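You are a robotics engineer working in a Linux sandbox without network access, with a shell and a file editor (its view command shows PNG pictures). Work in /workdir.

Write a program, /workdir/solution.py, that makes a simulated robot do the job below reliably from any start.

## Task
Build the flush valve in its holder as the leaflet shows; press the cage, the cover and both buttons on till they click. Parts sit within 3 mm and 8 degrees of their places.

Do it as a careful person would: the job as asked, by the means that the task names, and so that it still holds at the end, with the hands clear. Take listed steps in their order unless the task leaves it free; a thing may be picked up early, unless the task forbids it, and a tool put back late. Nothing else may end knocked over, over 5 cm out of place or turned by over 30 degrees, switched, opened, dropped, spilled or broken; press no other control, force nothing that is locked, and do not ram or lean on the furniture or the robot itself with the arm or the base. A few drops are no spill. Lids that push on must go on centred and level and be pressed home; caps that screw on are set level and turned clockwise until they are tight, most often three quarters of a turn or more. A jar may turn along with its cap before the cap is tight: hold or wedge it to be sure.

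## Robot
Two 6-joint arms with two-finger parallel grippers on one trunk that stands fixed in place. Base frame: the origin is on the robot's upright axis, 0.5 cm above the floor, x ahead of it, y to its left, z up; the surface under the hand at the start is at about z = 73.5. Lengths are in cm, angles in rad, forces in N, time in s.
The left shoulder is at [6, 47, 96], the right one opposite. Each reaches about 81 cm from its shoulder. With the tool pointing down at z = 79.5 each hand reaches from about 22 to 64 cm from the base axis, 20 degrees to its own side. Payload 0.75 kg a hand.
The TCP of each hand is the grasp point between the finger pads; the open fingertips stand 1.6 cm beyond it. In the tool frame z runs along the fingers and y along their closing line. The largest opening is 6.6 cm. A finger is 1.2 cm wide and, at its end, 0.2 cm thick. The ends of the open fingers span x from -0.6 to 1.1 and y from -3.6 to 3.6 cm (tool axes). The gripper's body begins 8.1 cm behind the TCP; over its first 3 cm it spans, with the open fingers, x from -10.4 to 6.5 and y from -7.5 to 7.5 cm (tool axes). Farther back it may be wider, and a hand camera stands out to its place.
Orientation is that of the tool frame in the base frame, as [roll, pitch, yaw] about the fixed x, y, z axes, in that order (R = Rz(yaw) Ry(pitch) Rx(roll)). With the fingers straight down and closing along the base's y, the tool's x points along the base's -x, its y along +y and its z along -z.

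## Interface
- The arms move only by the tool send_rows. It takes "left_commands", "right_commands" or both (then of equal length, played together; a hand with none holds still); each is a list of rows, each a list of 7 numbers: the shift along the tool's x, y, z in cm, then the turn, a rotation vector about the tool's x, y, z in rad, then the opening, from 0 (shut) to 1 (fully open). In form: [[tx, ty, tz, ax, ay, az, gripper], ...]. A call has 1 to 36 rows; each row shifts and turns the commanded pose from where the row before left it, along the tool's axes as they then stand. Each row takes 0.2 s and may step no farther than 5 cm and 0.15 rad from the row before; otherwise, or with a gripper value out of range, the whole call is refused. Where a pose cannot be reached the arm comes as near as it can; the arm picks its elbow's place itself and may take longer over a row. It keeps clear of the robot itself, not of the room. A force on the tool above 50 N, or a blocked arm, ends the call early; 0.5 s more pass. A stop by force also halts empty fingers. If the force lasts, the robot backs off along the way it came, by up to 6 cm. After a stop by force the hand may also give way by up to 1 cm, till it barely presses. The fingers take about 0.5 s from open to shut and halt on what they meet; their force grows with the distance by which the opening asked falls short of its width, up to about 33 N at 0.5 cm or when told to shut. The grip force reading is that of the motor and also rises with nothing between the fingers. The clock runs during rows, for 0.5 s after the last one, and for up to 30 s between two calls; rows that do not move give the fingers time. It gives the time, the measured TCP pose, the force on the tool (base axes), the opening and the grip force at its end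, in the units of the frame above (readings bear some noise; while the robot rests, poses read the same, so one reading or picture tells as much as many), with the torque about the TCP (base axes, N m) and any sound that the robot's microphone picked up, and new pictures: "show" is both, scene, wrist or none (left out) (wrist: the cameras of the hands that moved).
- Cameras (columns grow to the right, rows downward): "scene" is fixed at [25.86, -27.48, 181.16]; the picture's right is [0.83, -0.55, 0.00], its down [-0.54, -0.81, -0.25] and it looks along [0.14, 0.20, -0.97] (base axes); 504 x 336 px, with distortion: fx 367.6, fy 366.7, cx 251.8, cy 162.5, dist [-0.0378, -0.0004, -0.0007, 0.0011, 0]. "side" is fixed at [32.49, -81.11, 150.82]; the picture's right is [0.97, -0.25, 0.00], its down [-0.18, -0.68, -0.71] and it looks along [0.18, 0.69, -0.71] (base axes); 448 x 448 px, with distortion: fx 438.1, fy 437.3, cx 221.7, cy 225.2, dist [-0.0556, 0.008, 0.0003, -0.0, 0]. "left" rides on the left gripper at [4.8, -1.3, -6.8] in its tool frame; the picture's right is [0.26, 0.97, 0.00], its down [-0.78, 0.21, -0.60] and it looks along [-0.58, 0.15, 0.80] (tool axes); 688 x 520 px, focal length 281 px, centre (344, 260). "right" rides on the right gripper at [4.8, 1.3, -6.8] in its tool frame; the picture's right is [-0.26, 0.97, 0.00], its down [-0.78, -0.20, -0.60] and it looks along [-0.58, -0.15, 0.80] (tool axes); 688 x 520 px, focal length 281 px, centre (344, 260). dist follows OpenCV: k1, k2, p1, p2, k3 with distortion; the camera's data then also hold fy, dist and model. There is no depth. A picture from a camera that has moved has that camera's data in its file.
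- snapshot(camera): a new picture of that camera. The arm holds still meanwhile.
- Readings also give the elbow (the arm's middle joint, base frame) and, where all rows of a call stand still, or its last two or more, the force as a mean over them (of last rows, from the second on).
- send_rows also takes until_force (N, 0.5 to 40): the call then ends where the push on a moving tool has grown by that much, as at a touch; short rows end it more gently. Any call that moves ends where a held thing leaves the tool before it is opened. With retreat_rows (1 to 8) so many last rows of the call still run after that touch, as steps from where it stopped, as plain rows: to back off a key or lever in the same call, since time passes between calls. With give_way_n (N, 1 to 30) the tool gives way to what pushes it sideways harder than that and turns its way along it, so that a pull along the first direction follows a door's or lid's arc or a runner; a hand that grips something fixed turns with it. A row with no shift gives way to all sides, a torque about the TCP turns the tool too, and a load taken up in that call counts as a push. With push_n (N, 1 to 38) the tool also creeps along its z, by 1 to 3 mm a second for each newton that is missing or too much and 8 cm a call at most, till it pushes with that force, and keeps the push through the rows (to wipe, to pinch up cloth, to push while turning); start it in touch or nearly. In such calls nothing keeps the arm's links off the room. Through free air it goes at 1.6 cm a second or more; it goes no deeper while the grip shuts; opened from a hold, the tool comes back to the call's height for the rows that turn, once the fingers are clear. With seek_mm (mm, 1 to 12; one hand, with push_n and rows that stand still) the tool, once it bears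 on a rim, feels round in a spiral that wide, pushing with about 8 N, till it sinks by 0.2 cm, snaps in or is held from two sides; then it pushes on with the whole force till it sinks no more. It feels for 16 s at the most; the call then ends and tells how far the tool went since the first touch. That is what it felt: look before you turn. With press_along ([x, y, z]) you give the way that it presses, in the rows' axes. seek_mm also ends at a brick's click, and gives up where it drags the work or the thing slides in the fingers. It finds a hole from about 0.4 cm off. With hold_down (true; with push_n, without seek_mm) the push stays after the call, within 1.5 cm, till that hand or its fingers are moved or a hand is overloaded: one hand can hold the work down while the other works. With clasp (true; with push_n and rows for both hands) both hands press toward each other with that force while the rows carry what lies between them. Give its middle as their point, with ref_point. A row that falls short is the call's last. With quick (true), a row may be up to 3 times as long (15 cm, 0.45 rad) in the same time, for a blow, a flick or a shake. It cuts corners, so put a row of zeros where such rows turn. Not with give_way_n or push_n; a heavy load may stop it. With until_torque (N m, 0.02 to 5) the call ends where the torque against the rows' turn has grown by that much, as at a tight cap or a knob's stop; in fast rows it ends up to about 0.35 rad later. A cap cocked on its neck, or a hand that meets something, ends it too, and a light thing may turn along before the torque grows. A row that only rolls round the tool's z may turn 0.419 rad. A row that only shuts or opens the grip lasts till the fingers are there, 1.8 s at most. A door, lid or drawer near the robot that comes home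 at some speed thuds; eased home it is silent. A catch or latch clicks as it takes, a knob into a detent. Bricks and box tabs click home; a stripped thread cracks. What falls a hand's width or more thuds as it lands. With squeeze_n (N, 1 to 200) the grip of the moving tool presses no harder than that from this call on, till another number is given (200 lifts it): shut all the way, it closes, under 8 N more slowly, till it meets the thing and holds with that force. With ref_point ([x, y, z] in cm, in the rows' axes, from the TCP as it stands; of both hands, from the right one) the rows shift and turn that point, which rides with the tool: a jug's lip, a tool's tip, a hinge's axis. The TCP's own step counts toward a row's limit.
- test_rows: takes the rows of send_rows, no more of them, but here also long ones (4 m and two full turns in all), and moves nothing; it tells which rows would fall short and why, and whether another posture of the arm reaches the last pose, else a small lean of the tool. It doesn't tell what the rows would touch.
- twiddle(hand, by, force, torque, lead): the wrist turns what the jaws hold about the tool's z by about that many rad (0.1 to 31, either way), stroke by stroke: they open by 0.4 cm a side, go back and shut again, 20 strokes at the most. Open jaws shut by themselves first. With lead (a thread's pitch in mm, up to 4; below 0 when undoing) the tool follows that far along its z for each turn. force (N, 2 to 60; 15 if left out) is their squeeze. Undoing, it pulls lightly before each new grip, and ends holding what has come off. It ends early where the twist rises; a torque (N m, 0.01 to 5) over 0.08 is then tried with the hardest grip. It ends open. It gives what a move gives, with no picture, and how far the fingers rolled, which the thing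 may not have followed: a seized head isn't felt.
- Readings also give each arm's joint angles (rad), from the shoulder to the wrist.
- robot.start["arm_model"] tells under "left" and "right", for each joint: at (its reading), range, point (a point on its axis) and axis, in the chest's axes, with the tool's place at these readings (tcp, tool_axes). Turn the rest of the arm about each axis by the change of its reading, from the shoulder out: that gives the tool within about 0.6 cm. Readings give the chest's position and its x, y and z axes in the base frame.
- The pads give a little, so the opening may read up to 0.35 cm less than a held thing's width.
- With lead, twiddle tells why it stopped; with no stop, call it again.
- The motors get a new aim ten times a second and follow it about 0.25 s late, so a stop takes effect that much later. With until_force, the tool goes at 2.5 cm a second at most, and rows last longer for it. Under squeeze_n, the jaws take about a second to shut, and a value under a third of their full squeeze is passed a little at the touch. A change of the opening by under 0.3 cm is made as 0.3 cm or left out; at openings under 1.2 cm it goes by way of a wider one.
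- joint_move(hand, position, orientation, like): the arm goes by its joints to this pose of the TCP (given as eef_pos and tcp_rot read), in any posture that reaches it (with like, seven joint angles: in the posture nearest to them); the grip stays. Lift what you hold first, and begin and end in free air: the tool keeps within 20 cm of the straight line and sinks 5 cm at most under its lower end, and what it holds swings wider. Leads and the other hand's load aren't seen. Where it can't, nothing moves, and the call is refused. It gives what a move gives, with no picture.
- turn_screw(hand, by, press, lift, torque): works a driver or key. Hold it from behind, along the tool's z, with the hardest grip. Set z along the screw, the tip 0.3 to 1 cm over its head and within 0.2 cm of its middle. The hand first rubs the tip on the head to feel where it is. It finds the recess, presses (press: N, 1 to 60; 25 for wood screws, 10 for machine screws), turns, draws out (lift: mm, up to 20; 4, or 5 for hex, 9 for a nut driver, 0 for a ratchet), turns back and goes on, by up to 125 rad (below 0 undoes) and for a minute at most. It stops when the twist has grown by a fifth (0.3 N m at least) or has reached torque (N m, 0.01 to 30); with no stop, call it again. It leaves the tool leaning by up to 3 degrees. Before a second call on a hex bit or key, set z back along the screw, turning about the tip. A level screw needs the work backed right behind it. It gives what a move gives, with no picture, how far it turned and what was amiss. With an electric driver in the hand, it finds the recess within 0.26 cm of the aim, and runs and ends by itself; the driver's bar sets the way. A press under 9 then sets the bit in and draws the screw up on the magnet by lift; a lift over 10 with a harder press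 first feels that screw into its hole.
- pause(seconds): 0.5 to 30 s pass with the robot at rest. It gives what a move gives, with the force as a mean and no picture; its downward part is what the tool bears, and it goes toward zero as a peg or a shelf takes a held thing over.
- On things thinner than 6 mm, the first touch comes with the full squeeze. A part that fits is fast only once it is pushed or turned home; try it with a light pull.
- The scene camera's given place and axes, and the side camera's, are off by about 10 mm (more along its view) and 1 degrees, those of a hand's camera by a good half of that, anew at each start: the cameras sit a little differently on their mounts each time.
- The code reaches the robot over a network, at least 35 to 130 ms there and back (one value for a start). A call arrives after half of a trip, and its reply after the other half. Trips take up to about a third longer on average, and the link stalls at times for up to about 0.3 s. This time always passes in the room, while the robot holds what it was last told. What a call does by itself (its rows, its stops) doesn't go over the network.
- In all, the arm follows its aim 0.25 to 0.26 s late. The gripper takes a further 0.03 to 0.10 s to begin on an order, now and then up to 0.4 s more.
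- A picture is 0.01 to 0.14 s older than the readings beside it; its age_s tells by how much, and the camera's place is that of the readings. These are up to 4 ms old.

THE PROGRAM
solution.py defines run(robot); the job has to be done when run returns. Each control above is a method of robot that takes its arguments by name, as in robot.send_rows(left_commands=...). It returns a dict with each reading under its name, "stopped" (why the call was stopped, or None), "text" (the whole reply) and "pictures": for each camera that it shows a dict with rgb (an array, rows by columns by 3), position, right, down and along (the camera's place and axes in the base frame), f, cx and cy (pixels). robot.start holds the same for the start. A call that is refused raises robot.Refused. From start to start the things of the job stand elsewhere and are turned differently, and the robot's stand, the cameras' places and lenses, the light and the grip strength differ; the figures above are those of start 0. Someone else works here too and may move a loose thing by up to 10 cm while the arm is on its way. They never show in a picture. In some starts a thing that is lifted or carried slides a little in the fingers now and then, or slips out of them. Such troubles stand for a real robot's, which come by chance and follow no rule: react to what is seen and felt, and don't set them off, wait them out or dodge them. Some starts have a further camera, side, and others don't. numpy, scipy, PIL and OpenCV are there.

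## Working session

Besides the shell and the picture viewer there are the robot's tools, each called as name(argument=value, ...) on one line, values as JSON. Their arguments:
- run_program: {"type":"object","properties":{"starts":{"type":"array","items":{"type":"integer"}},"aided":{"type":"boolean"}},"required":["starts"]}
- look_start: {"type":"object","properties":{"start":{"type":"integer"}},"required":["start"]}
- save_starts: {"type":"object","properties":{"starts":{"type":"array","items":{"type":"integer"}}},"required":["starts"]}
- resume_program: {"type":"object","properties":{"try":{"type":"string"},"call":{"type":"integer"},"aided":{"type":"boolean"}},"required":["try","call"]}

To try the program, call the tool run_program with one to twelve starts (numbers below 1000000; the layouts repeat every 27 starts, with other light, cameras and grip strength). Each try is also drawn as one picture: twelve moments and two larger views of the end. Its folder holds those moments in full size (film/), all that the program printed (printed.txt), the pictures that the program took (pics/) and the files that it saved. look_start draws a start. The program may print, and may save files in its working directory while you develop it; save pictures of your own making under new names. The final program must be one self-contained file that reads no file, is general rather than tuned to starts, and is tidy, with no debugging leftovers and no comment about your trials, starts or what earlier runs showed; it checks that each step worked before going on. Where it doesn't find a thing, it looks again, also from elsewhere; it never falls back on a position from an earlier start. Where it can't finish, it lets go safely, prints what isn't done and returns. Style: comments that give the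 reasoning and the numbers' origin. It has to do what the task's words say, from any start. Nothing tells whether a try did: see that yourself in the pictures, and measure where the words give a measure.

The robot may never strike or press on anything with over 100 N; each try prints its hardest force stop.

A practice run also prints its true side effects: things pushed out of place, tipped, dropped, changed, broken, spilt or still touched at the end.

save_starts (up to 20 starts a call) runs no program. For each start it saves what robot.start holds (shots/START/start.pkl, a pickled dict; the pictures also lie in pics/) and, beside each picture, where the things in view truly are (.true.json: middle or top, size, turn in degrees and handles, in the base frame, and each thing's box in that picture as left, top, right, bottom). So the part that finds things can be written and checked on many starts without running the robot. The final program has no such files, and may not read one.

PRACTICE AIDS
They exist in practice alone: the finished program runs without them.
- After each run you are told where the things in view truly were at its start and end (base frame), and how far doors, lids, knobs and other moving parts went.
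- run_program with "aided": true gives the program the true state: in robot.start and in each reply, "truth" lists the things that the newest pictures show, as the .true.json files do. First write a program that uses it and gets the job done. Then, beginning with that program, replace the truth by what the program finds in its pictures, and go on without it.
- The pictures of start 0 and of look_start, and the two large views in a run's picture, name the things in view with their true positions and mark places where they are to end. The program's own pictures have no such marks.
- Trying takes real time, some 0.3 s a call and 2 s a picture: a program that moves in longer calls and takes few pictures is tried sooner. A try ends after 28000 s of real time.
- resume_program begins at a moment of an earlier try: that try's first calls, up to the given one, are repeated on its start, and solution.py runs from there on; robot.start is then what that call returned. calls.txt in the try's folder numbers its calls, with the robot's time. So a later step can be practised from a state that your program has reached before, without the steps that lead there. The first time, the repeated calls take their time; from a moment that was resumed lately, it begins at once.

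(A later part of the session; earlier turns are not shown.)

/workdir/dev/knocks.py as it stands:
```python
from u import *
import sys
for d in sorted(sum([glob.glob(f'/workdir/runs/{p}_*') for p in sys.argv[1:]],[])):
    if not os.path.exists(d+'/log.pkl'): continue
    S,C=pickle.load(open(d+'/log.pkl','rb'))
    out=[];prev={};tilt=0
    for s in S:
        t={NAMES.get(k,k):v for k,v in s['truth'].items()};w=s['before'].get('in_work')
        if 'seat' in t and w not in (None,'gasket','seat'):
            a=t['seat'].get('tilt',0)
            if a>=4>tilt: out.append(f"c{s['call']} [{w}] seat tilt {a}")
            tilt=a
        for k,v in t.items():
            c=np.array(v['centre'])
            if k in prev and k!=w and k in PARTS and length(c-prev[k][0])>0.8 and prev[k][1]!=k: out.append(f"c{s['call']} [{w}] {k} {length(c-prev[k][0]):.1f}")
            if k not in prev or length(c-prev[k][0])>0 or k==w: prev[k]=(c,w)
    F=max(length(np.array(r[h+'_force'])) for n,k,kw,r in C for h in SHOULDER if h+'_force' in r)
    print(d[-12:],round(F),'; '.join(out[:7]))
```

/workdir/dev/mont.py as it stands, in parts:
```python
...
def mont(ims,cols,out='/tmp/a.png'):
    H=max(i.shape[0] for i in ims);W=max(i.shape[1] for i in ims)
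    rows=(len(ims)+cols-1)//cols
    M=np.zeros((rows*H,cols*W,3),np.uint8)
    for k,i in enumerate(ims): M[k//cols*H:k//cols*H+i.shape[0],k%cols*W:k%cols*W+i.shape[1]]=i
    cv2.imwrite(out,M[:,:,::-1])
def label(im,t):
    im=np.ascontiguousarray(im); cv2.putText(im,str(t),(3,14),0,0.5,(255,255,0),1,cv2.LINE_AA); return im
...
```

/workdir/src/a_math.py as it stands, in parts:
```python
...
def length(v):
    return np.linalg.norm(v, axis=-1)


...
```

run_program(starts=[14,23,41,50,68,77,104,131,353,48], aided=true)

```text
start 14: the program ran to its end; ended at 894 s after 634 calls; force stops 0; side effects: none; picture: runs/038_start14/film.png
truly, at the start (base frame, cm): tank gasket middle [47.3, 20.6, 74.3], turned 43.0 degrees; valve seat middle [55.3, 38.5, 79.6], turned 18.0 degrees; valve seal middle [41.6, 48.7, 74.4], turned -78.0 degrees; lift tube middle [30.2, 18.0, 77.4], turned -71.0 degrees; green float middle [34.8, 8.7, 74.8], turned 17.0 degrees; blue float middle [55.6, 11.3, 75.2], turned 19.0 degrees; overflow pipe middle [53.2, -14.9, 79.7], turned -67.0 degrees; overflow funnel middle [44.1, -34.0, 75.2], turned 65.0 degrees; valve cage middle [62.5, -24.3, 76.4], turned 27.0 degrees; top cover middle [41.6, -11.0, 75.0], turned -5.0 degrees; big button middle [19.6, -10.5, 74.5], turned 141.0 degrees; small button middle [29.6, -17.2, 74.5], turned 82.0 degrees
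truly, at the end (base frame, cm): tank gasket middle [47.4, 9.6, 77.6], turned -8.0 degrees; valve seat middle [47.4, 7.7, 81.7], turned -91.0 degrees; valve seal middle [47.4, 9.6, 79.7], turned -82.0 degrees; lift tube middle [47.4, 9.6, 83.1], turned -148.0 degrees; green float middle [47.4, 9.6, 81.7], turned -95.0 degrees; blue float middle [47.5, 9.6, 84.0], turned 2.0 degrees; overflow pipe middle [47.3, 4.6, 84.5], turned -56.0 degrees; overflow funnel middle [47.3, 4.7, 90.6], turned 155.0 degrees; valve cage middle [47.4, 9.6, 83.0], turned -135.0 degrees; top cover middle [47.3, 7.5, 87.9], turned -92.0 degrees; big button middle [47.5, 10.5, 89.0], turned 88.0 degrees; small button middle [47.4, 8.3, 89.0], turned 87.0 degrees
The valve is built.
634 sim 894.00 real 1708.05 pictures 222

start 23: the program ran to its end; ended at 844 s after 594 calls; force stops 0; side effects: none; picture: runs/038_start23/film.png
truly, at the start (base frame, cm): tank gasket middle [39.2, 31.4, 74.7], turned 109.0 degrees; valve seat middle [55.4, 46.0, 79.8], turned -148.0 degrees; valve seal middle [39.5, 49.5, 74.8], turned -39.0 degrees; lift tube middle [58.4, 21.1, 77.7], turned 3.0 degrees; green float middle [48.4, -0.9, 75.2], turned 29.0 degrees; blue float middle [59.3, 35.6, 75.6], turned -161.0 degrees; overflow pipe middle [60.3, -8.1, 80.0], turned -106.0 degrees; overflow funnel middle [60.3, -27.2, 75.6], turned 109.0 degrees; valve cage middle [31.8, 11.4, 76.7], turned -139.0 degrees; top cover middle [45.7, -13.5, 75.3], turned 77.0 degrees; big button middle [64.5, 5.8, 74.9], turned -73.0 degrees; small button middle [60.6, -16.1, 74.9], turned 163.0 degrees
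truly, at the end (base frame, cm): tank gasket middle [52.1, 13.2, 77.9], turned -135.0 degrees; valve seat middle [52.0, 11.4, 81.9], turned -91.0 degrees; valve seal middle [52.1, 13.2, 79.9], turned -34.0 degrees; lift tube middle [52.1, 13.2, 83.3], turned 10.0 degrees; green float middle [52.1, 13.2, 81.9], turned -63.0 degrees; blue float middle [52.1, 13.2, 84.1], turned 124.0 degrees; overflow pipe middle [52.0, 8.4, 84.6], turned -105.0 degrees; overflow funnel middle [52.0, 8.4, 90.5], turned 65.0 degrees; valve cage middle [52.1, 13.2, 83.2], turned 45.0 degrees; top cover middle [52.1, 11.3, 87.9], turned -90.0 degrees; big button middle [52.1, 14.1, 89.0], turned -90.0 degrees; small button middle [52.1, 12.0, 89.0], turned 90.0 degrees
The valve is built.
594 sim 844.00 real 1462.50 pictures 214

start 41: the program ran to its end; ended at 861 s after 628 calls; force stops 0; side effects: none; picture: runs/038_start41/film.png
truly, at the start (base frame, cm): tank gasket middle [47.3, 20.6, 74.3], turned 43.0 degrees; valve seat middle [55.3, 38.5, 79.6], turned 18.0 degrees; valve seal middle [41.6, 48.7, 74.4], turned -78.0 degrees; lift tube middle [30.2, 18.0, 77.4], turned -71.0 degrees; green float middle [34.8, 8.7, 74.8], turned 17.0 degrees; blue float middle [55.6, 11.3, 75.2], turned 19.0 degrees; overflow pipe middle [53.2, -14.9, 79.7], turned -67.0 degrees; overflow funnel middle [44.1, -34.0, 75.2], turned 65.0 degrees; valve cage middle [62.4, -24.3, 76.4], turned 27.0 degrees; top cover middle [41.6, -11.0, 75.0], turned -5.0 degrees; big button middle [19.6, -10.5, 74.5], turned 141.0 degrees; small button middle [29.5, -17.2, 74.5], turned 82.0 degrees
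truly, at the end (base frame, cm): tank gasket middle [47.4, 9.6, 77.6], turned 110.0 degrees; valve seat middle [47.4, 7.7, 81.7], turned -92.0 degrees; valve seal middle [47.4, 9.6, 79.7], turned -82.0 degrees; lift tube middle [47.4, 9.6, 83.1], turned -158.0 degrees; green float middle [47.4, 9.6, 81.7], turned -69.0 degrees; blue float middle [47.5, 9.6, 84.0], turned -23.0 degrees; overflow pipe middle [47.2, 4.5, 84.5], turned -82.0 degrees; overflow funnel middle [47.2, 4.5, 90.5], turned 171.0 degrees; valve cage middle [47.4, 9.6, 83.0], turned -138.0 degrees; top cover middle [47.4, 7.5, 87.9], turned -92.0 degrees; big button middle [47.5, 10.5, 89.0], turned 87.0 degrees; small button middle [47.4, 8.3, 89.0], turned 86.0 degrees
The valve is built.
628 sim 860.90 real 1424.13 pictures 235

start 50: the program ran to its end; ended at 1055 s after 752 calls; force stops 0; side effects: none; picture: runs/038_start50/film.png
truly, at the start (base frame, cm): tank gasket middle [39.2, 31.4, 74.7], turned 109.0 degrees; valve seat middle [55.4, 46.0, 79.8], turned -148.0 degrees; valve seal middle [39.5, 49.5, 74.8], turned -39.0 degrees; lift tube middle [58.4, 21.1, 77.7], turned 3.0 degrees; green float middle [48.4, -0.9, 75.2], turned 29.0 degrees; blue float middle [59.3, 35.6, 75.6], turned -161.0 degrees; overflow pipe middle [60.3, -8.1, 80.0], turned -106.0 degrees; overflow funnel middle [60.3, -27.2, 75.6], turned 109.0 degrees; valve cage middle [31.8, 11.4, 76.7], turned -139.0 degrees; top cover middle [45.7, -13.5, 75.3], turned 77.0 degrees; big button middle [64.5, 5.8, 74.9], turned -73.0 degrees; small button middle [60.6, -16.1, 74.9], turned 163.0 degrees
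truly, at the end (base frame, cm): tank gasket middle [52.0, 13.3, 77.9], turned -136.0 degrees; valve seat middle [52.0, 11.5, 81.8], turned -91.0 degrees; valve seal middle [52.0, 13.3, 80.0], turned -41.0 degrees; lift tube middle [52.0, 13.3, 83.3], turned -8.0 degrees; green float middle [52.0, 13.3, 81.9], turned -53.0 degrees; blue float middle [52.0, 13.3, 84.2], turned 116.0 degrees; overflow pipe middle [51.9, 8.5, 84.6], turned -15.0 degrees; overflow funnel middle [51.9, 8.5, 90.5], turned 62.0 degrees; valve cage middle [52.0, 13.3, 83.2], turned 45.0 degrees; top cover middle [52.0, 11.4, 87.9], turned -91.0 degrees; big button middle [52.0, 14.2, 89.0], turned -90.0 degrees; small button middle [52.0, 12.1, 89.0], turned 90.0 degrees
The valve is built.
752 sim 1055.00 real 1982.52 pictures 246

start 68: the program ran to its end; ended at 861 s after 601 calls; force stops 0; side effects: none; picture: runs/038_start68/film.png
truly, at the start (base frame, cm): tank gasket middle [47.3, 20.6, 74.3], turned 43.0 degrees; valve seat middle [55.3, 38.5, 79.6], turned 18.0 degrees; valve seal middle [41.6, 48.7, 74.4], turned -78.0 degrees; lift tube middle [30.2, 18.0, 77.4], turned -71.0 degrees; green float middle [34.8, 8.7, 74.8], turned 17.0 degrees; blue float middle [55.6, 11.3, 75.2], turned 19.0 degrees; overflow pipe middle [53.2, -14.9, 79.7], turned -67.0 degrees; overflow funnel middle [44.1, -34.0, 75.2], turned 65.0 degrees; valve cage middle [62.4, -24.3, 76.4], turned 27.0 degrees; top cover middle [41.6, -11.0, 75.0], turned -5.0 degrees; big button middle [19.6, -10.5, 74.5], turned 141.0 degrees; small button middle [29.5, -17.2, 74.5], turned 82.0 degrees
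truly, at the end (base frame, cm): tank gasket middle [47.4, 9.6, 77.6], turned -52.0 degrees; valve seat middle [47.3, 7.7, 81.7], turned -92.0 degrees; valve seal middle [47.4, 9.7, 79.6], turned -82.0 degrees; lift tube middle [47.4, 9.6, 83.1], turned 1.0 degrees; green float middle [47.3, 9.6, 81.7], turned -29.0 degrees; blue float middle [47.4, 9.6, 84.0], turned 9.0 degrees; overflow pipe middle [47.2, 4.7, 84.5], turned 59.0 degrees; overflow funnel middle [47.2, 4.7, 90.5], turned 168.0 degrees; valve cage middle [47.4, 9.6, 83.0], turned -137.0 degrees; top cover middle [47.3, 7.6, 87.9], turned -92.0 degrees; big button middle [47.4, 10.5, 89.0], turned 87.0 degrees; small button middle [47.3, 8.4, 89.0], turned 87.0 degrees
big button: it isn't between the fingers
The valve is built.
601 sim 860.90 real 1374.95 pictures 230

start 77: the program ran to its end; ended at 981 s after 700 calls; force stops 0; side effects: none; picture: runs/038_start77/film.png
truly, at the start (base frame, cm): tank gasket middle [39.2, 31.4, 74.7], turned 109.0 degrees; valve seat middle [55.4, 46.0, 79.8], turned -148.0 degrees; valve seal middle [39.5, 49.5, 74.8], turned -39.0 degrees; lift tube middle [58.4, 21.1, 77.7], turned 3.0 degrees; green float middle [48.4, -0.9, 75.2], turned 29.0 degrees; blue float middle [59.3, 35.6, 75.6], turned -161.0 degrees; overflow pipe middle [60.3, -8.1, 80.0], turned -106.0 degrees; overflow funnel middle [60.3, -27.2, 75.6], turned 109.0 degrees; valve cage middle [31.8, 11.4, 76.7], turned -138.0 degrees; top cover middle [45.7, -13.5, 75.3], turned 77.0 degrees; big button middle [64.5, 5.8, 74.9], turned -73.0 degrees; small button middle [60.6, -16.1, 74.9], turned 163.0 degrees
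truly, at the end (base frame, cm): tank gasket middle [52.1, 13.2, 77.9], turned -91.0 degrees; valve seat middle [52.0, 11.4, 81.8], turned -91.0 degrees; valve seal middle [52.0, 13.2, 79.9], turned -38.0 degrees; lift tube middle [52.0, 13.3, 83.3], turned 10.0 degrees; green float middle [52.0, 13.3, 81.8], turned -87.0 degrees; blue float middle [51.9, 13.3, 84.1], turned 130.0 degrees; overflow pipe middle [52.0, 8.4, 84.6], turned -12.0 degrees; overflow funnel middle [52.0, 8.4, 90.5], turned 60.0 degrees; valve cage middle [52.0, 13.2, 83.2], turned 45.0 degrees; top cover middle [52.0, 11.3, 87.9], turned -90.0 degrees; big button middle [52.0, 14.1, 89.0], turned -91.0 degrees; small button middle [52.0, 12.0, 89.0], turned 90.0 degrees
The valve is built.
700 sim 981.00 real 1862.22 pictures 256

start 104: the program ran to its end; ended at 1016 s after 725 calls; force stops 0; side effects: none; picture: runs/038_start104/film.png
truly, at the start (base frame, cm): tank gasket middle [39.2, 31.4, 74.7], turned 109.0 degrees; valve seat middle [55.4, 46.0, 79.8], turned -148.0 degrees; valve seal middle [39.5, 49.5, 74.8], turned -39.0 degrees; lift tube middle [58.4, 21.1, 77.7], turned 3.0 degrees; green float middle [48.4, -0.9, 75.2], turned 29.0 degrees; blue float middle [59.3, 35.6, 75.6], turned -161.0 degrees; overflow pipe middle [60.3, -8.1, 80.0], turned -106.0 degrees; overflow funnel middle [60.3, -27.2, 75.6], turned 109.0 degrees; valve cage middle [31.8, 11.4, 76.7], turned -139.0 degrees; top cover middle [45.7, -13.5, 75.3], turned 77.0 degrees; big button middle [64.5, 5.8, 74.9], turned -73.0 degrees; small button middle [60.6, -16.1, 74.9], turned 163.0 degrees
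truly, at the end (base frame, cm): tank gasket middle [52.1, 13.3, 77.9], turned -65.0 degrees; valve seat middle [52.1, 11.4, 81.9], turned -91.0 degrees; valve seal middle [52.0, 13.3, 80.0], turned -39.0 degrees; lift tube middle [52.1, 13.2, 83.3], turned -10.0 degrees; green float middle [52.1, 13.2, 81.9], turned -87.0 degrees; blue float middle [52.0, 13.2, 84.2], turned 106.0 degrees; overflow pipe middle [52.0, 8.3, 84.6], turned -108.0 degrees; overflow funnel middle [52.0, 8.4, 90.5], turned 70.0 degrees; valve cage middle [52.1, 13.2, 83.2], turned -136.0 degrees; top cover middle [52.0, 11.3, 87.9], turned -92.0 degrees; big button middle [52.1, 14.1, 89.0], turned -92.0 degrees; small button middle [52.0, 12.0, 89.0], turned 88.0 degrees
cover: it isn't between the fingers
The valve is built.
725 sim 1015.90 real 1745.85 pictures 247

start 131: the program ran to its end; ended at 837 s after 601 calls; force stops 0; side effects: none; picture: runs/038_start131/film.png
truly, at the start (base frame, cm): tank gasket middle [39.2, 31.4, 74.7], turned 109.0 degrees; valve seat middle [55.4, 46.0, 79.8], turned -148.0 degrees; valve seal middle [39.5, 49.5, 74.8], turned -39.0 degrees; lift tube middle [58.4, 21.1, 77.7], turned 3.0 degrees; green float middle [48.4, -0.9, 75.2], turned 29.0 degrees; blue float middle [59.3, 35.6, 75.6], turned -161.0 degrees; overflow pipe middle [60.3, -8.1, 80.0], turned -106.0 degrees; overflow funnel middle [60.4, -27.2, 75.6], turned 109.0 degrees; valve cage middle [31.8, 11.4, 76.7], turned -138.0 degrees; top cover middle [45.7, -13.5, 75.3], turned 77.0 degrees; big button middle [64.5, 5.9, 74.9], turned -73.0 degrees; small button middle [60.6, -16.1, 74.9], turned 163.0 degrees
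truly, at the end (base frame, cm): tank gasket middle [52.0, 13.4, 77.9], turned -68.0 degrees; valve seat middle [52.1, 11.5, 81.8], turned -91.0 degrees; valve seal middle [52.1, 13.4, 79.9], turned -44.0 degrees; lift tube middle [52.1, 13.3, 83.3], turned -13.0 degrees; green float middle [52.1, 13.3, 81.9], turned -64.0 degrees; blue float middle [52.1, 13.3, 84.1], turned 105.0 degrees; overflow pipe middle [52.0, 8.4, 84.6], turned -105.0 degrees; overflow funnel middle [52.0, 8.5, 90.5], turned 76.0 degrees; valve cage middle [52.1, 13.3, 83.2], turned 45.0 degrees; top cover middle [52.1, 11.4, 87.9], turned -91.0 degrees; big button middle [52.1, 14.2, 89.0], turned -90.0 degrees; small button middle [52.1, 12.1, 89.0], turned 90.0 degrees
The valve is built.
601 sim 836.50 real 1582.45 pictures 220

start 353: the program ran to its end; ended at 836 s after 610 calls; force stops 0; side effects: none; picture: runs/038_start353/film.png
truly, at the start (base frame, cm): tank gasket middle [31.3, -4.9, 74.1], turned 113.0 degrees; valve seat middle [34.1, 13.8, 79.3], turned -169.0 degrees; valve seal middle [57.3, -4.7, 74.2], turned -164.0 degrees; lift tube middle [44.3, 4.8, 77.2], turned 63.0 degrees; green float middle [39.0, -10.7, 74.6], turned 158.0 degrees; blue float middle [55.4, 5.5, 75.0], turned -127.0 degrees; overflow pipe middle [48.6, -30.4, 79.5], turned -84.0 degrees; overflow funnel middle [55.1, -27.7, 75.0], turned 38.0 degrees; valve cage middle [58.0, -39.7, 76.1], turned 155.0 degrees; top cover middle [52.8, -17.7, 74.8], turned 104.0 degrees; big button middle [65.2, -48.2, 74.3], turned 107.0 degrees; small button middle [34.4, -35.0, 74.3], turned 62.0 degrees
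truly, at the end (base frame, cm): tank gasket middle [49.2, -4.4, 77.4], turned 131.0 degrees; valve seat middle [49.1, -6.3, 81.4], turned -94.0 degrees; valve seal middle [49.2, -4.4, 79.4], turned -135.0 degrees; lift tube middle [49.2, -4.4, 82.8], turned -51.0 degrees; green float middle [49.2, -4.3, 81.4], turned -99.0 degrees; blue float middle [49.2, -4.4, 83.7], turned -123.0 degrees; overflow pipe middle [48.9, -9.3, 84.2], turned -58.0 degrees; overflow funnel middle [48.9, -9.3, 90.3], turned 152.0 degrees; valve cage middle [49.2, -4.4, 82.8], turned -49.0 degrees; top cover middle [49.1, -6.4, 87.6], turned -94.0 degrees; big button middle [49.3, -3.5, 88.8], turned -94.0 degrees; small button middle [49.1, -5.6, 88.8], turned 88.0 degrees
The valve is built.
610 sim 835.90 real 1665.50 pictures 212

start 48: the program ran to its end; ended at 1003 s after 715 calls; force stops 0; side effects: none; picture: runs/038_start48/film.png
truly, at the start (base frame, cm): tank gasket middle [60.0, 32.8, 74.7], turned 127.0 degrees; valve seat middle [27.7, 23.3, 79.8], turned -116.0 degrees; valve seal middle [32.9, 41.4, 74.8], turned 31.0 degrees; lift tube middle [48.5, 22.6, 77.7], turned -152.0 degrees; green float middle [77.7, 33.4, 75.2], turned 169.0 degrees; blue float middle [54.4, 44.5, 75.6], turned -73.0 degrees; overflow pipe middle [46.9, -10.2, 80.0], turned -119.0 degrees; overflow funnel middle [36.1, 12.6, 75.6], turned 14.0 degrees; valve cage middle [62.9, -5.1, 76.7], turned 47.0 degrees; top cover middle [54.2, -34.8, 75.4], turned -74.0 degrees; big button middle [31.7, -18.2, 74.9], turned -14.0 degrees; small button middle [53.1, -6.9, 74.9], turned -110.0 degrees
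truly, at the end (base frame, cm): tank gasket middle [50.9, 8.3, 77.9], turned -178.0 degrees; valve seat middle [50.8, 6.4, 81.9], turned -93.0 degrees; valve seal middle [50.8, 8.3, 80.0], turned 51.0 degrees; lift tube middle [50.9, 8.3, 83.3], turned 78.0 degrees; green float middle [50.9, 8.3, 81.9], turned 94.0 degrees; blue float middle [51.0, 8.3, 84.2], turned 138.0 degrees; overflow pipe middle [50.6, 3.4, 84.6], turned -146.0 degrees; overflow funnel middle [50.5, 3.4, 90.6], turned -72.0 degrees; valve cage middle [50.9, 8.3, 83.2], turned -138.0 degrees; top cover middle [50.8, 6.3, 88.0], turned -93.0 degrees; big button middle [50.9, 9.2, 89.1], turned -91.0 degrees; small button middle [50.8, 7.1, 89.1], turned -95.0 degrees
The valve is built.
715 sim 1003.10 real 1759.07 pictures 239
```

```bash
cd /workdir && for r in runs/038_*; do echo $r; grep -E -A12 "early|askew" $r/log.txt | grep -E "early|plan|gap|refit|change|moved|SETB" | cut -c1-110 | head -5; done; dev/py dev/knocks.py 038; grep -h "plan big" runs/038_start{14,41,68}/log.txt
```

```text
runs/038_start104
47 == early big button
47 plan big button 0 askew 0 200.00 tilt 40.00 [5.8 inf inf]
57 gap 3.64 expected 3.72 31.00
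67 plan seat left tilt 10 stops 0 costs 0.00 0.00
runs/038_start131
49 == early big button
49 plan big button 0 askew 0 200.00 tilt 40.00 [5.8 inf inf]
56 gap 3.61 expected 3.71 24.80
65 plan seat left tilt 10 stops 0 costs 0.00 0.00
runs/038_start14
513 plan big button 1 askew 0 40.00 tilt 25.00 [4.7 inf inf]
522 gap 3.89 expected 3.93 26.20
524 in hand change [0. 0. 0.4 0.7 2.3 0.6] 3.89
526 in hand change [-0.1 -0. 0.3 -1.6 1.5 -1. ] 3.89
531 plan big button left tilt 20 stops 0 costs 0.00 1.77
runs/038_start23
47 == early big button
47 plan big button 0 askew 0 200.00 tilt 40.00 [5.6 inf inf]
54 gap 3.64 expected 3.71 32.90
63 plan seat left tilt 10 stops 0 costs 0.00 0.00
runs/038_start353
52 == early seal
52 plan seal right tilt 45 stops 1 costs 3.46 8.25
59 gap 1.66 expected 1.72 9.60
61 in hand change [0. 0.2 0.8 0.6 1.6 0.1] 1.66
69 plan seat right tilt 45 stops 0 costs 0.00 0.00
runs/038_start41
517 plan big button 1 askew 0 40.00 tilt 25.00 [5.1 inf inf]
524 gap 3.86 expected 3.93 31.30
528 in hand change [0.5 0.3 -0.4 0.3 -1.3 -1.4] 3.86
534 plan big button left tilt 30 stops 0 costs 0.11 2.81
runs/038_start48
runs/038_start50
55 == early big button
55 plan big button 0 askew 0 200.00 tilt 40.00 [5.8 inf inf]
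65 gap 3.64 expected 3.71 23.20
67 in hand change [-0.9 -0.6 0.5 -0.2 -0.1 1.2] 3.64
75 plan seat left tilt 10 stops 0 costs 0.00 0.00
runs/038_start68
496 plan big button 1 askew 0 40.00 tilt 25.00 [5.2 inf inf]
503 gap 3.86 expected 3.92 28.30
505 in hand change [0.7 0.1 -0.4 -1.4 -1.5 -1. ] 3.86
512 plan big button left tilt 35 stops 0 costs 0.00 1.73
runs/038_start77
49 == early big button
49 plan big button 0 askew 0 200.00 tilt 40.00 [5.7 inf inf]
58 gap 3.66 expected 3.72 22.10
68 plan seat left tilt 10 stops 0 costs 0.00 0.00
038_start104 36 c59 [gasket] big button 2.9; c61 [gasket] big button 33.0; c69 [seat] big button 3.7
038_start131 33 c58 [gasket] big button 3.3; c60 [gasket] big button 33.9; c67 [seat] big button 4.0
/038_start14 32 
/038_start23 28 c56 [gasket] big button 3.2; c58 [gasket] big button 32.4; c65 [seat] big button 3.9
038_start353 32 c61 [gasket] seal 3.4; c63 [gasket] seal 27.3; c71 [seat] seal 3.6
/038_start41 23 
/038_start48 33 
/038_start50 41 c67 [gasket] big button 3.1; c69 [gasket] big button 33.2; c77 [seat] big button 3.9
/038_start68 27 
/038_start77 24 c60 [gasket] big button 3.3; c62 [gasket] big button 32.1; c70 [seat] big button 3.9; c460 [cover] seat 1.1; c460 [cover] seal 1.1; c460 [cover] tube 1.1; c460 [cover] green float 1.1
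513 plan big button 1 askew 0 40.00 tilt 25.00 [4.7 inf inf]
531 plan big button left tilt 20 stops 0 costs 0.00 1.77
517 plan big button 1 askew 0 40.00 tilt 25.00 [5.1 inf inf]
534 plan big button left tilt 30 stops 0 costs 0.11 2.81
496 plan big button 1 askew 0 40.00 tilt 25.00 [5.2 inf inf]
512 plan big button left tilt 35 stops 0 costs 0.00 1.73
523 plan big button left tilt 15 stops 0 costs 0.09 1.77
```

```bash
cd /workdir && cat > /tmp/a.py <<'E'
from u import *
fs=sorted(glob.glob('/workdir/runs/036_start14/pics/*.json'),key=lambda f:int(os.path.basename(f).split('_')[0]))
print(len(fs))
out=[]
for f in fs:
    j=json.load(open(f));p=np.array(j['position']);n=int(os.path.basename(f).split('_')[0])
    if n>170 and length(p[:2]-(22,-12))<14: out.append((os.path.basename(f)[:-5],p.round()))
print(*out,sep='\n')
E
dev/py /tmp/a.py | head -40; cat dev/mont.py | head -20
```

```text
227
('238_right', array([ 27., -11.,  99.]))
('242_right', array([ 27., -11.,  99.]))
('250_right', array([ 27., -11.,  99.]))
('260_right', array([ 27., -11.,  99.]))
('266_right', array([ 27., -11.,  99.]))
('503_left', array([30., -5., 86.]))
('508_left', array([32., -7., 79.]))
('511_left', array([32., -7., 82.]))
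('616_right', array([ 24., -12., 110.]))
('618_right', array([ 29., -11.,  88.]))
('622_right', array([ 27., -11.,  80.]))
('626_right', array([ 27., -12.,  83.]))
('629_right', array([33., -7., 84.]))
('659_right', array([28., -1., 94.]))
('663_right', array([28., -1., 94.]))
('670_right', array([28., -1., 94.]))
('679_right', array([28., -1., 94.]))
('684_right', array([28., -1., 94.]))
('688_left', array([30., -6., 86.]))
('691_left', array([30., -9., 79.]))
('695_left', array([29., -9., 82.]))
('699_right', array([ 24.,   2., 100.]))
('703_right', array([ 24.,   2., 100.]))
('710_right', array([ 24.,   2., 100.]))
('720_right', array([ 24.,   2., 100.]))
('726_right', array([ 24.,   2., 100.]))
import pickle,sys,cv2,numpy as np
def mont(ims,cols,out='/tmp/a.png'):
    H=max(i.shape[0] for i in ims);W=max(i.shape[1] for i in ims)
    rows=(len(ims)+cols-1)//cols
    M=np.zeros((rows*H,cols*W,3),np.uint8)
    for k,i in enumerate(ims): M[k//cols*H:k//cols*H+i.shape[0],k%cols*W:k%cols*W+i.shape[1]]=i
    cv2.imwrite(out,M[:,:,::-1])
def label(im,t):
    im=np.ascontiguousarray(im); cv2.putText(im,str(t),(3,14),0,0.5,(255,255,0),1,cv2.LINE_AA); return im
def plot(series,W=400,H=260,title=''):
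    im=np.full((H,W,3),255,np.uint8);A=np.concatenate([np.c_[x,y] for x,y in series]);lo=A.min(0);hi=A.max(0)+1e-9
    f=lambda P:((P-lo)/(hi-lo)*[W-50,-(H-40)]+[40,H-20]).astype(int)
    z=f(np.zeros(2));cv2.line(im,(0,z[1]),(W,z[1]),(200,200,200));cv2.line(im,(z[0],0),(z[0],H),(200,200,200))
    for (x,y),c in zip(series,[(200,0,0),(0,150,0),(0,0,220),(200,120,0),(150,0,150),(0,150,150)]*9):
        P=f(np.c_[x,y]);cv2.polylines(im,[P],False,c,1,cv2.LINE_AA)
        for p in P: cv2.circle(im,tuple(p),2,c,-1)
    for t,p in((f'{hi[1]:.2f} {title}',(0,14)),(f'{lo[1]:.2f}',(0,H-22)),(f'{lo[0]:.2f}',(35,H-4)),(f'{hi[0]:.2f}',(W-50,H-4))): cv2.putText(im,t,p,0,.45,(0,0,0),1,cv2.LINE_AA)
    return im
```

```bash
cd /workdir && cat > /tmp/a.py <<'E'
from u import *
fs=sorted(glob.glob('/workdir/runs/036_start14/pics/*.json'),key=lambda f:int(os.path.basename(f).split('_')[0]))
ims=[]
for f in fs:
    j=json.load(open(f));p=np.array(j['position']);n=int(os.path.basename(f).split('_')[0])
    if 575<n<630:
        print(n,os.path.basename(f)[4],p.round(),end=' | ')
        ims.append(label(cv2.resize(cv2.imread(f[:-4]+'png')[:,:,::-1],(344,260),interpolation=cv2.INTER_AREA),os.path.basename(f)[:-5]))
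mont(ims[:16],4)
E
dev/py /tmp/a.py
```

```text
577 r [ 41.  -1. 100.] | 578 l [20. 15. 99.] | 582 r [41. -1. 97.] | 583 l [20. 15. 99.] | 587 r [41. -1. 96.] | 588 l [20. 15. 99.] | 592 r [41. -0. 96.] | 593 l [20. 15. 99.] | 597 l [20. 15. 99.] | 598 r [ 39.  -2. 102.] | 601 r [ 60. -17.  89.] | 603 r [ 59. -18.  88.] | 605 r [ 59. -17.  88.] | 607 r [ 52. -15.  94.] | 609 l [ 47.  42. 109.] | 611 r [ 47. -42. 109.] | 613 l [ 24.  12. 111.] | 616 r [ 24. -12. 110.] | 618 r [ 29. -11.  88.] | 622 r [ 27. -11.  80.] | 626 r [ 27. -12.  83.] | 629 r [33. -7. 84.] | 
```

View /tmp/a.png

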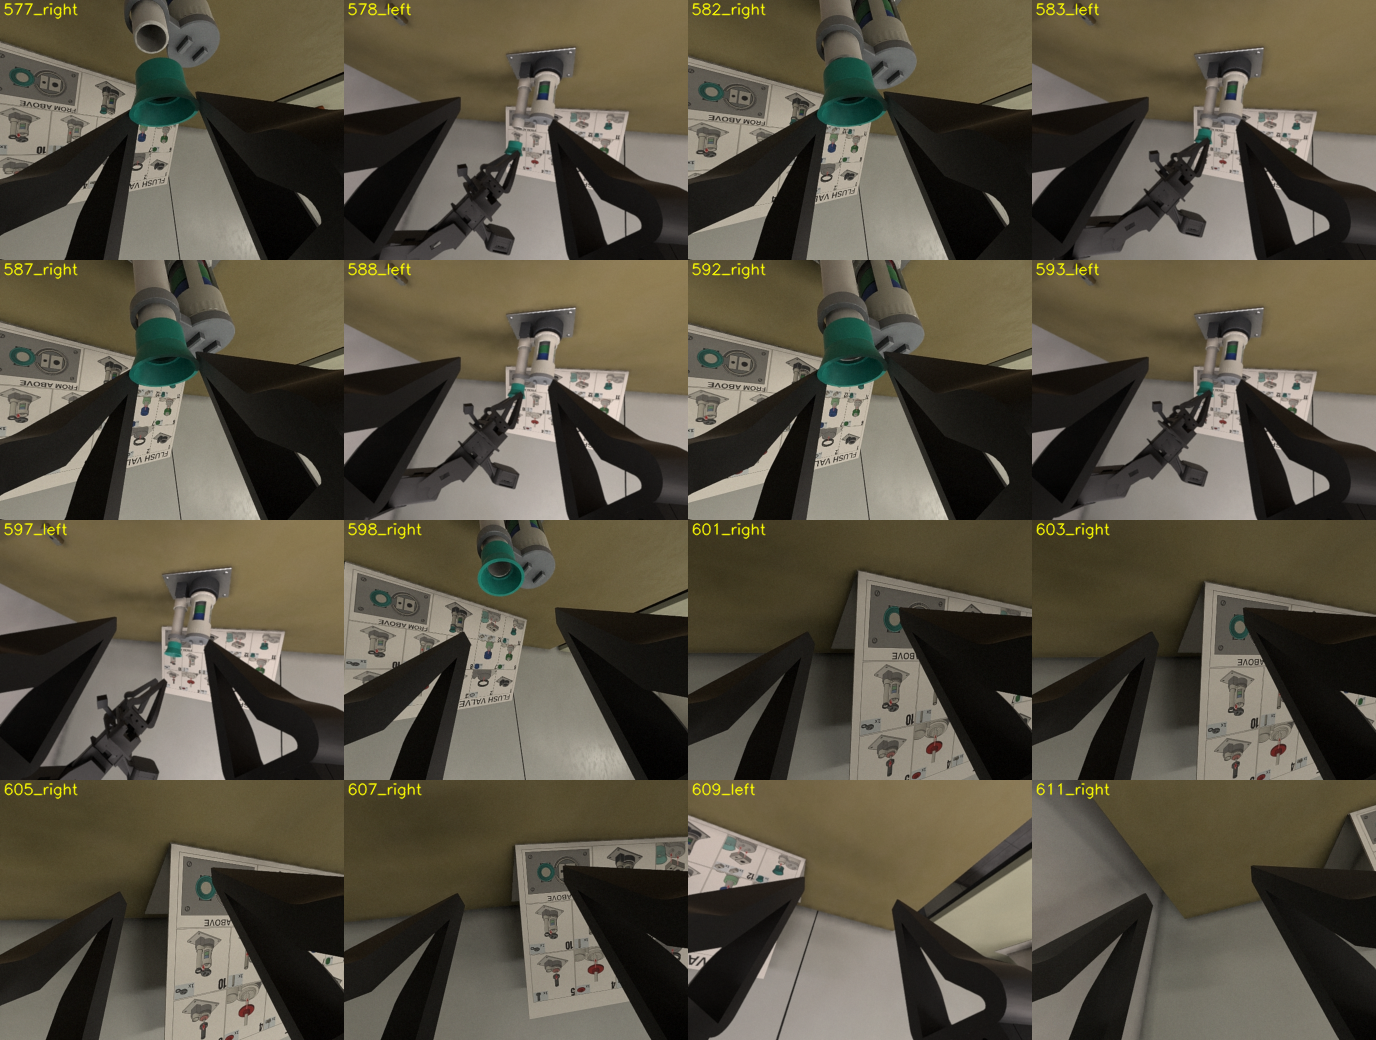

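```bash
cd /workdir && sed -n 1,121p src/g_sight.py
```

```text
from f_world import *  #DEV


# ---------------------------------------------------------------------------
# Reading a picture: following what is known, and recognising what is not.
# ---------------------------------------------------------------------------
def muted(hue):
    """Cameras differ most in how strong a strong colour comes out, so those are all made alike."""
    return unit(hue) * 0.7 * np.tanh(length(hue) / 0.7)


def grown(mask, border=0):
    """A mask made one pixel wider all round."""
    return cv2.dilate(mask.astype(np.uint8), np.ones((3, 3)), borderValue=border) > 0


def leading(guesses, most):
    """The best few of some guesses, which begin with their scores."""
    guesses = sorted(guesses, key=lambda guess: -guess[0])[:most]
    return [guess for guess in guesses if guess[0] > max(guesses[0][0] - 0.2, 0.3)]


class Sight:
    """What one picture adds to the world."""

    def __init__(self, world, picture, side):
        self.world, self.picture, self.side, self.camera = world, picture, side, side + " camera"
        self.readings = [(side, world.joints[side], world.gap[side]) for side in SHOULDER]
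        self.fits, self.seen, self.riddles = {}, set(), []

    def again(self):
        """Takes the world's arms back to the moment of this picture, to read it anew."""
        for reading in self.readings:
            self.world.read_arm(*reading)
        return Sight(self.world, self.picture, self.side)

    def read(self, search=False, fingers=False):
        if fingers:
            # The mount is least sure along the view, where an error isn't a mere shift of the outline.
            along = self.world.value[self.camera][:3, 2]
            self.follow(self.side, [np.r_[along * depth, 0, 0, 0, 0] for depth in (0, -0.8, 0.8, -1.6, 1.6)])
        doubted = set(self.world.missing)
        self.review()
        if search:
            # What failed to show from one side and shows from another may lie on another face than believed.
            for name in sorted(doubted & self.seen):
                self.confirm(PARTS[name])
            self.search()

    def solids(self, without=()):
        back = inverse(self.world.pose(self.camera))
        return [(shape, back @ T, scale) for name, (shape, T, scale) in self.world.solids().items()
                if name not in without]

    def fit(self, name, shape, others, step=np.zeros(7)):
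        world = self.world
        T, J = world.seen_from(self.camera, name)
        # Only what lies near the line of sight can hide it or stand behind it.
        line = apply(T, shape.middle)
        others = [(s, P, scale) for s, P, scale in others
                  if length(np.cross(apply(P, s.middle), unit(line)))
                  < s.radius + 2 + 1.3 * shape.radius * length(apply(P, s.middle)) / length(line)]
        solid = shape, T, 1 if name in SHOULDER else world.scale
        return Fit(self.picture, solid, others, world.pose(self.camera)[2, :3], J @ world.cov @ J.T, step)

    def accept(self, name, fit):
        self.world.learn(self.world.seen_from(self.camera, name)[1], fit)
        self.seen.add(name)
        self.fits[name] = fit

    def follow(self, name, steps=(np.zeros(7),)):
        """Refines a known pose, starting from each of some guesses. Gives the best fit, taken or not."""
        shape = SHAPES.get(name) or hand_shapes(self.world.gap[name])[0]
        others = self.solids({name} | self.world.missing)
        fit = max((self.fit(name, shape, others, step) for step in steps), key=lambda f: f.merit)
        # An outline laid on the wrong edges seldom finds 0.4 of its own; the right ones give 0.6 to 0.9.
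        if fit.merit > (0.6 if name in self.world.missing else 0.4):
            self.accept(name, fit)
        return fit

    def follow_held(self, name):
        """Follows a part in a hand from several guesses, since its edges have like ones close beside them."""
        # A spin of 3.5 degrees lays one edge of a cage's rib on the next.
        steps = [np.eye(7)[5] * spin * DEG for spin in ((0, -3.5, 3.5) if PARTS[name].folds else (0,))]
        if self.world.parent[name] != self.side:
            # The other hand's camera judges distance by size alone. It may have missed
            # a slide between the pads of 1 mm, or a pivot of the long pipe by 2 degrees.
            A, pivot = adjoint(inverse(self.world.value[name]) @ frame(PAD)), SHAPES[name].height * DEG / 6
            self.world.loosen(name, A @ spread((0.1, 0, 0.1), (0, pivot, 0)) @ A.T)
            steps += [np.r_[A[:, 4] * pivot * k, 0] for k in (-1.5, 1.5)]
        return self.follow(name, steps)

    def review(self):
        """Follows all known things, those that look largest first. Loose ones that fail to show go missing."""
        world = self.world
        eye = world.pose(self.camera)[:3, 3]
        for name in sorted(world.things, key=lambda n: length(world.pose(n)[:3, 3] - eye) / SHAPES[n].radius):
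            self.fits[name] = fit = self.follow_held(name) if world.parent[name] in SHOULDER else self.follow(name)
            if name in self.seen:
                world.missing.discard(name)
            elif world.loose(name) and fit.amount > 40 and fit.support < 0.25 and length(fit.solid[1][:3, 3]) < 45:
                world.missing.add(name)

    def guess(self, name, T, doubt, others, parent=None):
        """Tries a part at a pose, without learning from it."""
        self.world.put("guess", T, doubt, parent)
        return self.fit("guess", SHAPES[name], others)

    def mark_score(self, fit):
        """How plainly a button shows the mark of the face that should be in view: its dot or its pocket."""
        shape, T, scale = fit.placed
        height = fit.edges.local[:, 2]
        mark = (height == shape.height) | (height < 0)
        score = 0.5 * (fit.found[mark].mean() - 0.5) if fit.support and mark.any() else 0
        # The dot is mostly 0.4 to 0.9 darker, in log brightness, than the face all round it.
        rim = shape.points[shape.points[:, 2] == shape.height] * scale
        pixels = self.picture.project(np.array([apply(T, rim * (r, r, 1)) for r in (0.5, 1.45)]))
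        rgb = cv2.remap(self.picture.rgb, pixels.astype(np.float32), None, cv2.INTER_LINEAR)
        inner, outer = np.log(rgb.mean(-1) + 8)
        return score + (T[:3, 2] @ unit(T[:3, 3]) < -0.3) * np.clip(np.percentile(outer - inner, 10) - 0.25, 0, 0.25)
```

```bash
cd /workdir && sed -n 152,360p src/g_sight.py
```

```text
    def ground(self):
        """The rays of every second pixel, where they meet the table's plane, and which do so in reach."""
        C = self.world.pose(self.camera)
        columns, rows = np.meshgrid(*(np.arange(0, n, 2) for n in self.picture.size))
        rays = self.picture.rays(np.c_[columns.ravel(), rows.ravel()]).reshape(*rows.shape, 3)
        way = rays @ C[:3, :3].T
        spots = C[:3, 3] + way * C[2, 3] / np.maximum(-way[..., 2:], 1e-3)
        near = np.min([length(spots[..., :2] - T[:2, 3]) for T in SHOULDER.values()], 0) < 85
        return rays, spots, near & (length(spots - C[:3, 3]) < 70) & (spots[..., 0] > 10)

    def colours(self):
        """For every second pixel: log colour, the table's colour there, and whether the robot hides it."""
        rays, spots, near = self.ground
        robot = first_hit(self.solids(PARTS), rays.reshape(-1, 3))[1].reshape(near.shape) >= 0
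        robot = grown(grown(robot))
        image = np.log(cv2.GaussianBlur(self.picture.rgb.astype(np.float32), (0, 0), 1)[::2, ::2] + 8) @ OPPONENT.T
        # Most of what is in reach is bare table; its shade drifts slowly over the picture.
        usable = near & ~robot
        middle = usable & (np.abs(spots[..., 0] - 45) < 22)
        table = np.zeros_like(image) + np.median(image[middle if middle.any() else ~robot], 0)
        for tolerance in (0.07, 0.05, 0.04):
            step = image - table
            bare = (usable & (length(step[..., 1:]) < tolerance) & (np.abs(step[..., 0]) < 0.35)).astype(np.float32)
            table += (cv2.GaussianBlur(step * bare[..., None], (0, 0), 10)
                      / (cv2.GaussianBlur(bare, (0, 0), 10)[..., None] + 0.01))
        return image, table, robot

    def covered(self):
        """Which pixels aren't bare table. A shadow darkens the table but keeps its hue."""
        image, table, _ = self.colours
        step = image - table
        contrast = np.max([length(step[..., 1:]) / 0.075, step[..., 0] / 0.3, step[..., 0] / -0.8], 0)
        # The blurred fringe of a strong colour doesn't count.
        return contrast > np.maximum(1, 0.35 * cv2.dilate(contrast, np.ones((3, 3))))

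    def backdrop(self):
        """Which pixels show something far wider than any part: the leaflet, the floor, a wall."""
        rays, spots, _ = self.ground
        labels = cv2.connectedComponents((~self.covered & ~self.colours[2]).astype(np.uint8))[1]
        wide = (labels == 0) | (np.bincount(labels.ravel())[labels] < 1500)
        depth = length(spots - self.world.pose(self.camera)[:3, 3]) / length(rays)
        # A disc of this radius (in pixels of the half-size picture) is too wide for the holder.
        radius = 7.0 * self.picture.f / 2 / np.minimum(depth, 60)
        cores = cv2.distanceTransform(wide.astype(np.uint8), cv2.DIST_L2, 5) > radius
        return wide & (cv2.distanceTransform((~cores).astype(np.uint8), cv2.DIST_L2, 5) < radius + 2)

    def blobs(self, known):
        """The patches that are neither table, robot nor a known thing, the largest first.

        With each come the pixels that can't tell, and whether most of its outline is in view.
        """
        rays, spots, near = self.ground
        solids = self.solids([name for name in self.world.solids() if name not in known])
        robot, things = self.colours[2], grown((first_hit(solids, rays.reshape(-1, 3))[1] >= 0).reshape(near.shape))
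        mask = ~grown(~grown(self.covered & ~(robot | things | self.backdrop)))
        labels = cv2.connectedComponents(mask.astype(np.uint8))[1]
        rim = mask & grown(~mask, border=1)
        # The shares of an outline that may be lost to the robot or the frame, to the backdrop and to other things.
        losses = ((grown(robot, border=1), 0.15), (grown(self.backdrop), 0.33), (grown(things), 0.5))
        eye, found = self.world.pose(self.camera)[:3, 3], []
        for label in np.flatnonzero(np.bincount(labels.ravel())[1:] > 15) + 1:
            blob = labels == label
            # Its size square to the line of sight: from a button's end face up to the holder, in cm2.
            area = np.sum((length(spots[blob] - eye) * 2 / self.picture.f) ** 2 / length(rays[blob]) ** 3)
            loss = max(lost[blob & rim].mean() / most for lost, most in losses)
            if near[blob].mean() > 0.5 and 1.5 < area < 400 and loss < 2:
                found.append((area, blob, robot | things, loss < 1))
        return [entry[1:] for entry in sorted(found, key=lambda entry: -entry[0])]

    def spots_under(self, cells, height):
        """Where the lines of sight through some of every second pixel come down to a height."""
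        C = self.world.pose(self.camera)
        way = self.picture.rays(2 * np.atleast_2d(cells)) @ C[:3, :3].T
        return C[:3, 3] + way * (height - C[2, 3]) / np.minimum(way[:, 2:], -1e-3)

    def oddness(self, part, pixels):
        """How unlike a part's colour some pixels are; its own give up to about 0.3."""
        image, table, _ = self.colours
        brightness = np.percentile(image[pixels][:, 0] - table[pixels][:, 0], 70) + np.log(BACKDROP).mean()
        colour = OPPONENT @ part.shape.colour
        return np.hypot(length(muted(np.median(image[pixels][:, 1:], 0)) - muted(colour[1:])),
                        (brightness - colour[0]) * (0.1 if part.shape.shiny else 0.3))

    def outline_match(self, part, R, blob, hidden):
        """Lays a part, turned by R, under a blob. Gives the overlap of the outlines, and the pose."""
        C, scale = self.world.pose(self.camera), self.world.scale
        cells = np.argwhere(blob)[:, ::-1]
        # A coarse grid over the blob and as much again round it.
        half = np.ptp(cells, axis=0).max() * 0.8 + 3
        steps = np.linspace(-half, half, 32)
        grid = np.stack(np.meshgrid(steps, steps), -1).reshape(-1, 2) + (cells.min(0) + cells.max(0)) / 2
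        index = tuple(np.clip(np.round(grid).astype(int), 0, np.array(blob.shape[::-1]) - 1).T[::-1])
        shown = self.picture.holds(2 * grid, 0) & ~hidden[index]
        before_backdrop = shown & self.backdrop[index]
        shown &= ~before_backdrop
        inside, rays = blob[index] & shown, self.picture.rays(2 * grid)
        height = apply(part.resting(R, UP, scale), part.shape.middle * scale)[2]
        spot = target = self.spots_under(cells.mean(0), height)[0]
        for _ in range(2 if shown.all() else 5):
            T = part.resting(R, spot, scale)
            hit = first_hit([(part.shape, inverse(C) @ T, scale)], rays)[1] == 0
            if not 0.4 < np.sum(hit & shown) / max(inside.sum(), 1) < 3:
                return 0.0, T
            spot = spot + target - self.spots_under(grid[hit & shown].mean(0), height)[0]
        # What is hidden counts half against the match.
        union = np.sum((hit & shown) | inside) + 0.5 * np.sum(hit & ~shown & ~before_backdrop)
        return np.sum(hit & inside) / union, T

    def guesses_filling(self, blob, hidden, names):
        """The likeliest parts and poses that would fill a blob, as (score, name, pose)."""
        found = []
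        for name in names:
            odd = self.oddness(PARTS[name], blob)
            for k, turns in enumerate(PARTS[name].attitudes(20 * DEG) if odd < 0.42 else ()):
                tries = []
                for R in turns:
                    if len(tries) < 5 or any(overlap for overlap, _ in tries):
                        tries.append(self.outline_match(PARTS[name], R, blob, hidden))
                # Things stand upright more often than not.
                found += [(overlap - odd - 0.1 * (k > 0), name, T) for overlap, T in tries if overlap > 0.45]
        return leading(found, 16)

    def guesses_within(self, blob, hidden, names):
        """Parts that touch in the picture make one blob, so each is slid to where it lies within that."""
        back, scale, found = inverse(self.world.pose(self.camera)), self.world.scale, []
        cells = np.argwhere(blob)[:, ::-1]
        cells = cells[np.all(cells % int(1 + np.sqrt(len(cells) / 400)) == 0, 1)]
        # Bare table where the part should be counts heavily against it; beyond the frame nothing can be told.
        worth = np.pad(np.where(grown(blob), 1, np.where(hidden | self.backdrop, 0, -3)), 1)
        for name in names:
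            part, guesses = PARTS[name], []
            skin = part.shape.skin[::1 + len(part.shape.skin) // 150] * scale
            for k, turns in enumerate(part.attitudes(10 * DEG)):
                for R in turns:
                    T = part.resting(R, np.zeros(2), scale)
                    spots = self.spots_under(cells, apply(T, part.shape.middle * scale)[2]) * (1, 1, 0)
                    pixels = self.picture.project(apply(back @ T, skin) + (spots @ back[:3, :3].T)[:, None]) / 2
                    columns, rows = np.clip(np.round(pixels).astype(int), -1, blob.shape[::-1]).T
                    values = worth[rows + 1, columns + 1]
                    best = values.mean(0).argmax()
                    inside = values[:, best] > 0
                    area = cv2.contourArea(cv2.convexHull(pixels[best].astype(np.float32))) * inside.mean()
                    # What looks smaller than 32 px square would find some edges that fit in any clutter.
                    if area > max(16 ** 2, 0.2 * blob.sum()) and values[:, best].mean() > 0.5:
                        odd = self.oddness(part, (rows[inside, best], columns[inside, best]))
                        score = values[:, best].mean() - odd - 0.1 * (k > 0) - 0.3 * max(1 - area / blob.sum(), 0)
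                        guesses.append((score, name, frame(spots[best]) @ T))
            found += leading(guesses, 6)
        return found

    def recognise(self, guesses, names):
        """The guess that the picture's edges bear out best, as (score, name, pose)."""
        others, found = self.solids(names), [(0, None, None)]
        for score, name, T in guesses:
            fit = self.guess(name, T, self.world.footing(PARTS[name], T, 0.3, 12 * DEG), others)
            found.append((0.5 * score + fit.merit, name, T))
        return max(found, key=lambda entry: entry[0])

    def search(self, close=False):
        """Looks for the missing parts among what the known ones don't explain.

        A part that is partly hidden, or only fills some of a blob, is easily mistaken; that takes a close look.
        """
        world, tried = self.world, []
        while world.missing:
            unseen = [name for name in PARTS if name in world.missing or world.loose(name) and name not in self.seen]
            blobs = self.blobs([name for name in world.things if name not in unseen])
            for blob, hidden, whole in blobs:
                if not (whole or close) or any(np.sum(blob & old) > 0.8 * np.sum(blob | old) for old in tried):
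                    continue
                tried.append(blob)
                guesses = self.guesses_filling(blob, hidden, unseen)
                if close:
                    guesses += self.guesses_within(blob, hidden, unseen)
                score, name, T = self.recognise(guesses, unseen)
                if close and score > 0.85: note("within", name, score, T[:3, 3], tilt_of(T) / DEG)  #DEV
                # Right guesses score 1 to 1.3. A part believed to lie elsewhere needs a better score than it had.
                if score > 0.95 and (name in world.missing or score > world.trust[name] + 0.05):
                    self.enter(name, T, unseen)
                    world.trust[name] = score
                    world.missing.discard(name)
                    self.confirm(PARTS[name])
                    break
            else:
                # What stays unexplained is worth a closer look, twice so if it was seen whole.
                self.riddles = [np.median(self.ground[1][blob], 0)
                                for blob, _, whole in blobs for _ in range(1 + whole)]
                return

    def enter(self, name, T, unseen):
        """Enters a new find. Its place came from this picture, so it says nothing about the camera's."""
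        world = self.world
        world.put(name, T, world.footing(PARTS[name], T, 0.3, 12 * DEG))
        fit = self.fit(name, SHAPES[name], self.solids({name, *unseen}))
        world.put(name, T, world.footing(PARTS[name], T, 1.2, 12 * DEG))
        world.loosen(name, world.footing(PARTS[name], T, 10, 0))
        J = world.seen_from(self.camera, name)[1]
        fit.pull = np.linalg.solve(np.eye(7) + fit.information @ (J @ world.cov @ J.T + fit.slack),
                                   fit.information @ fit.step + fit.pull)
        self.accept(name, fit)
```

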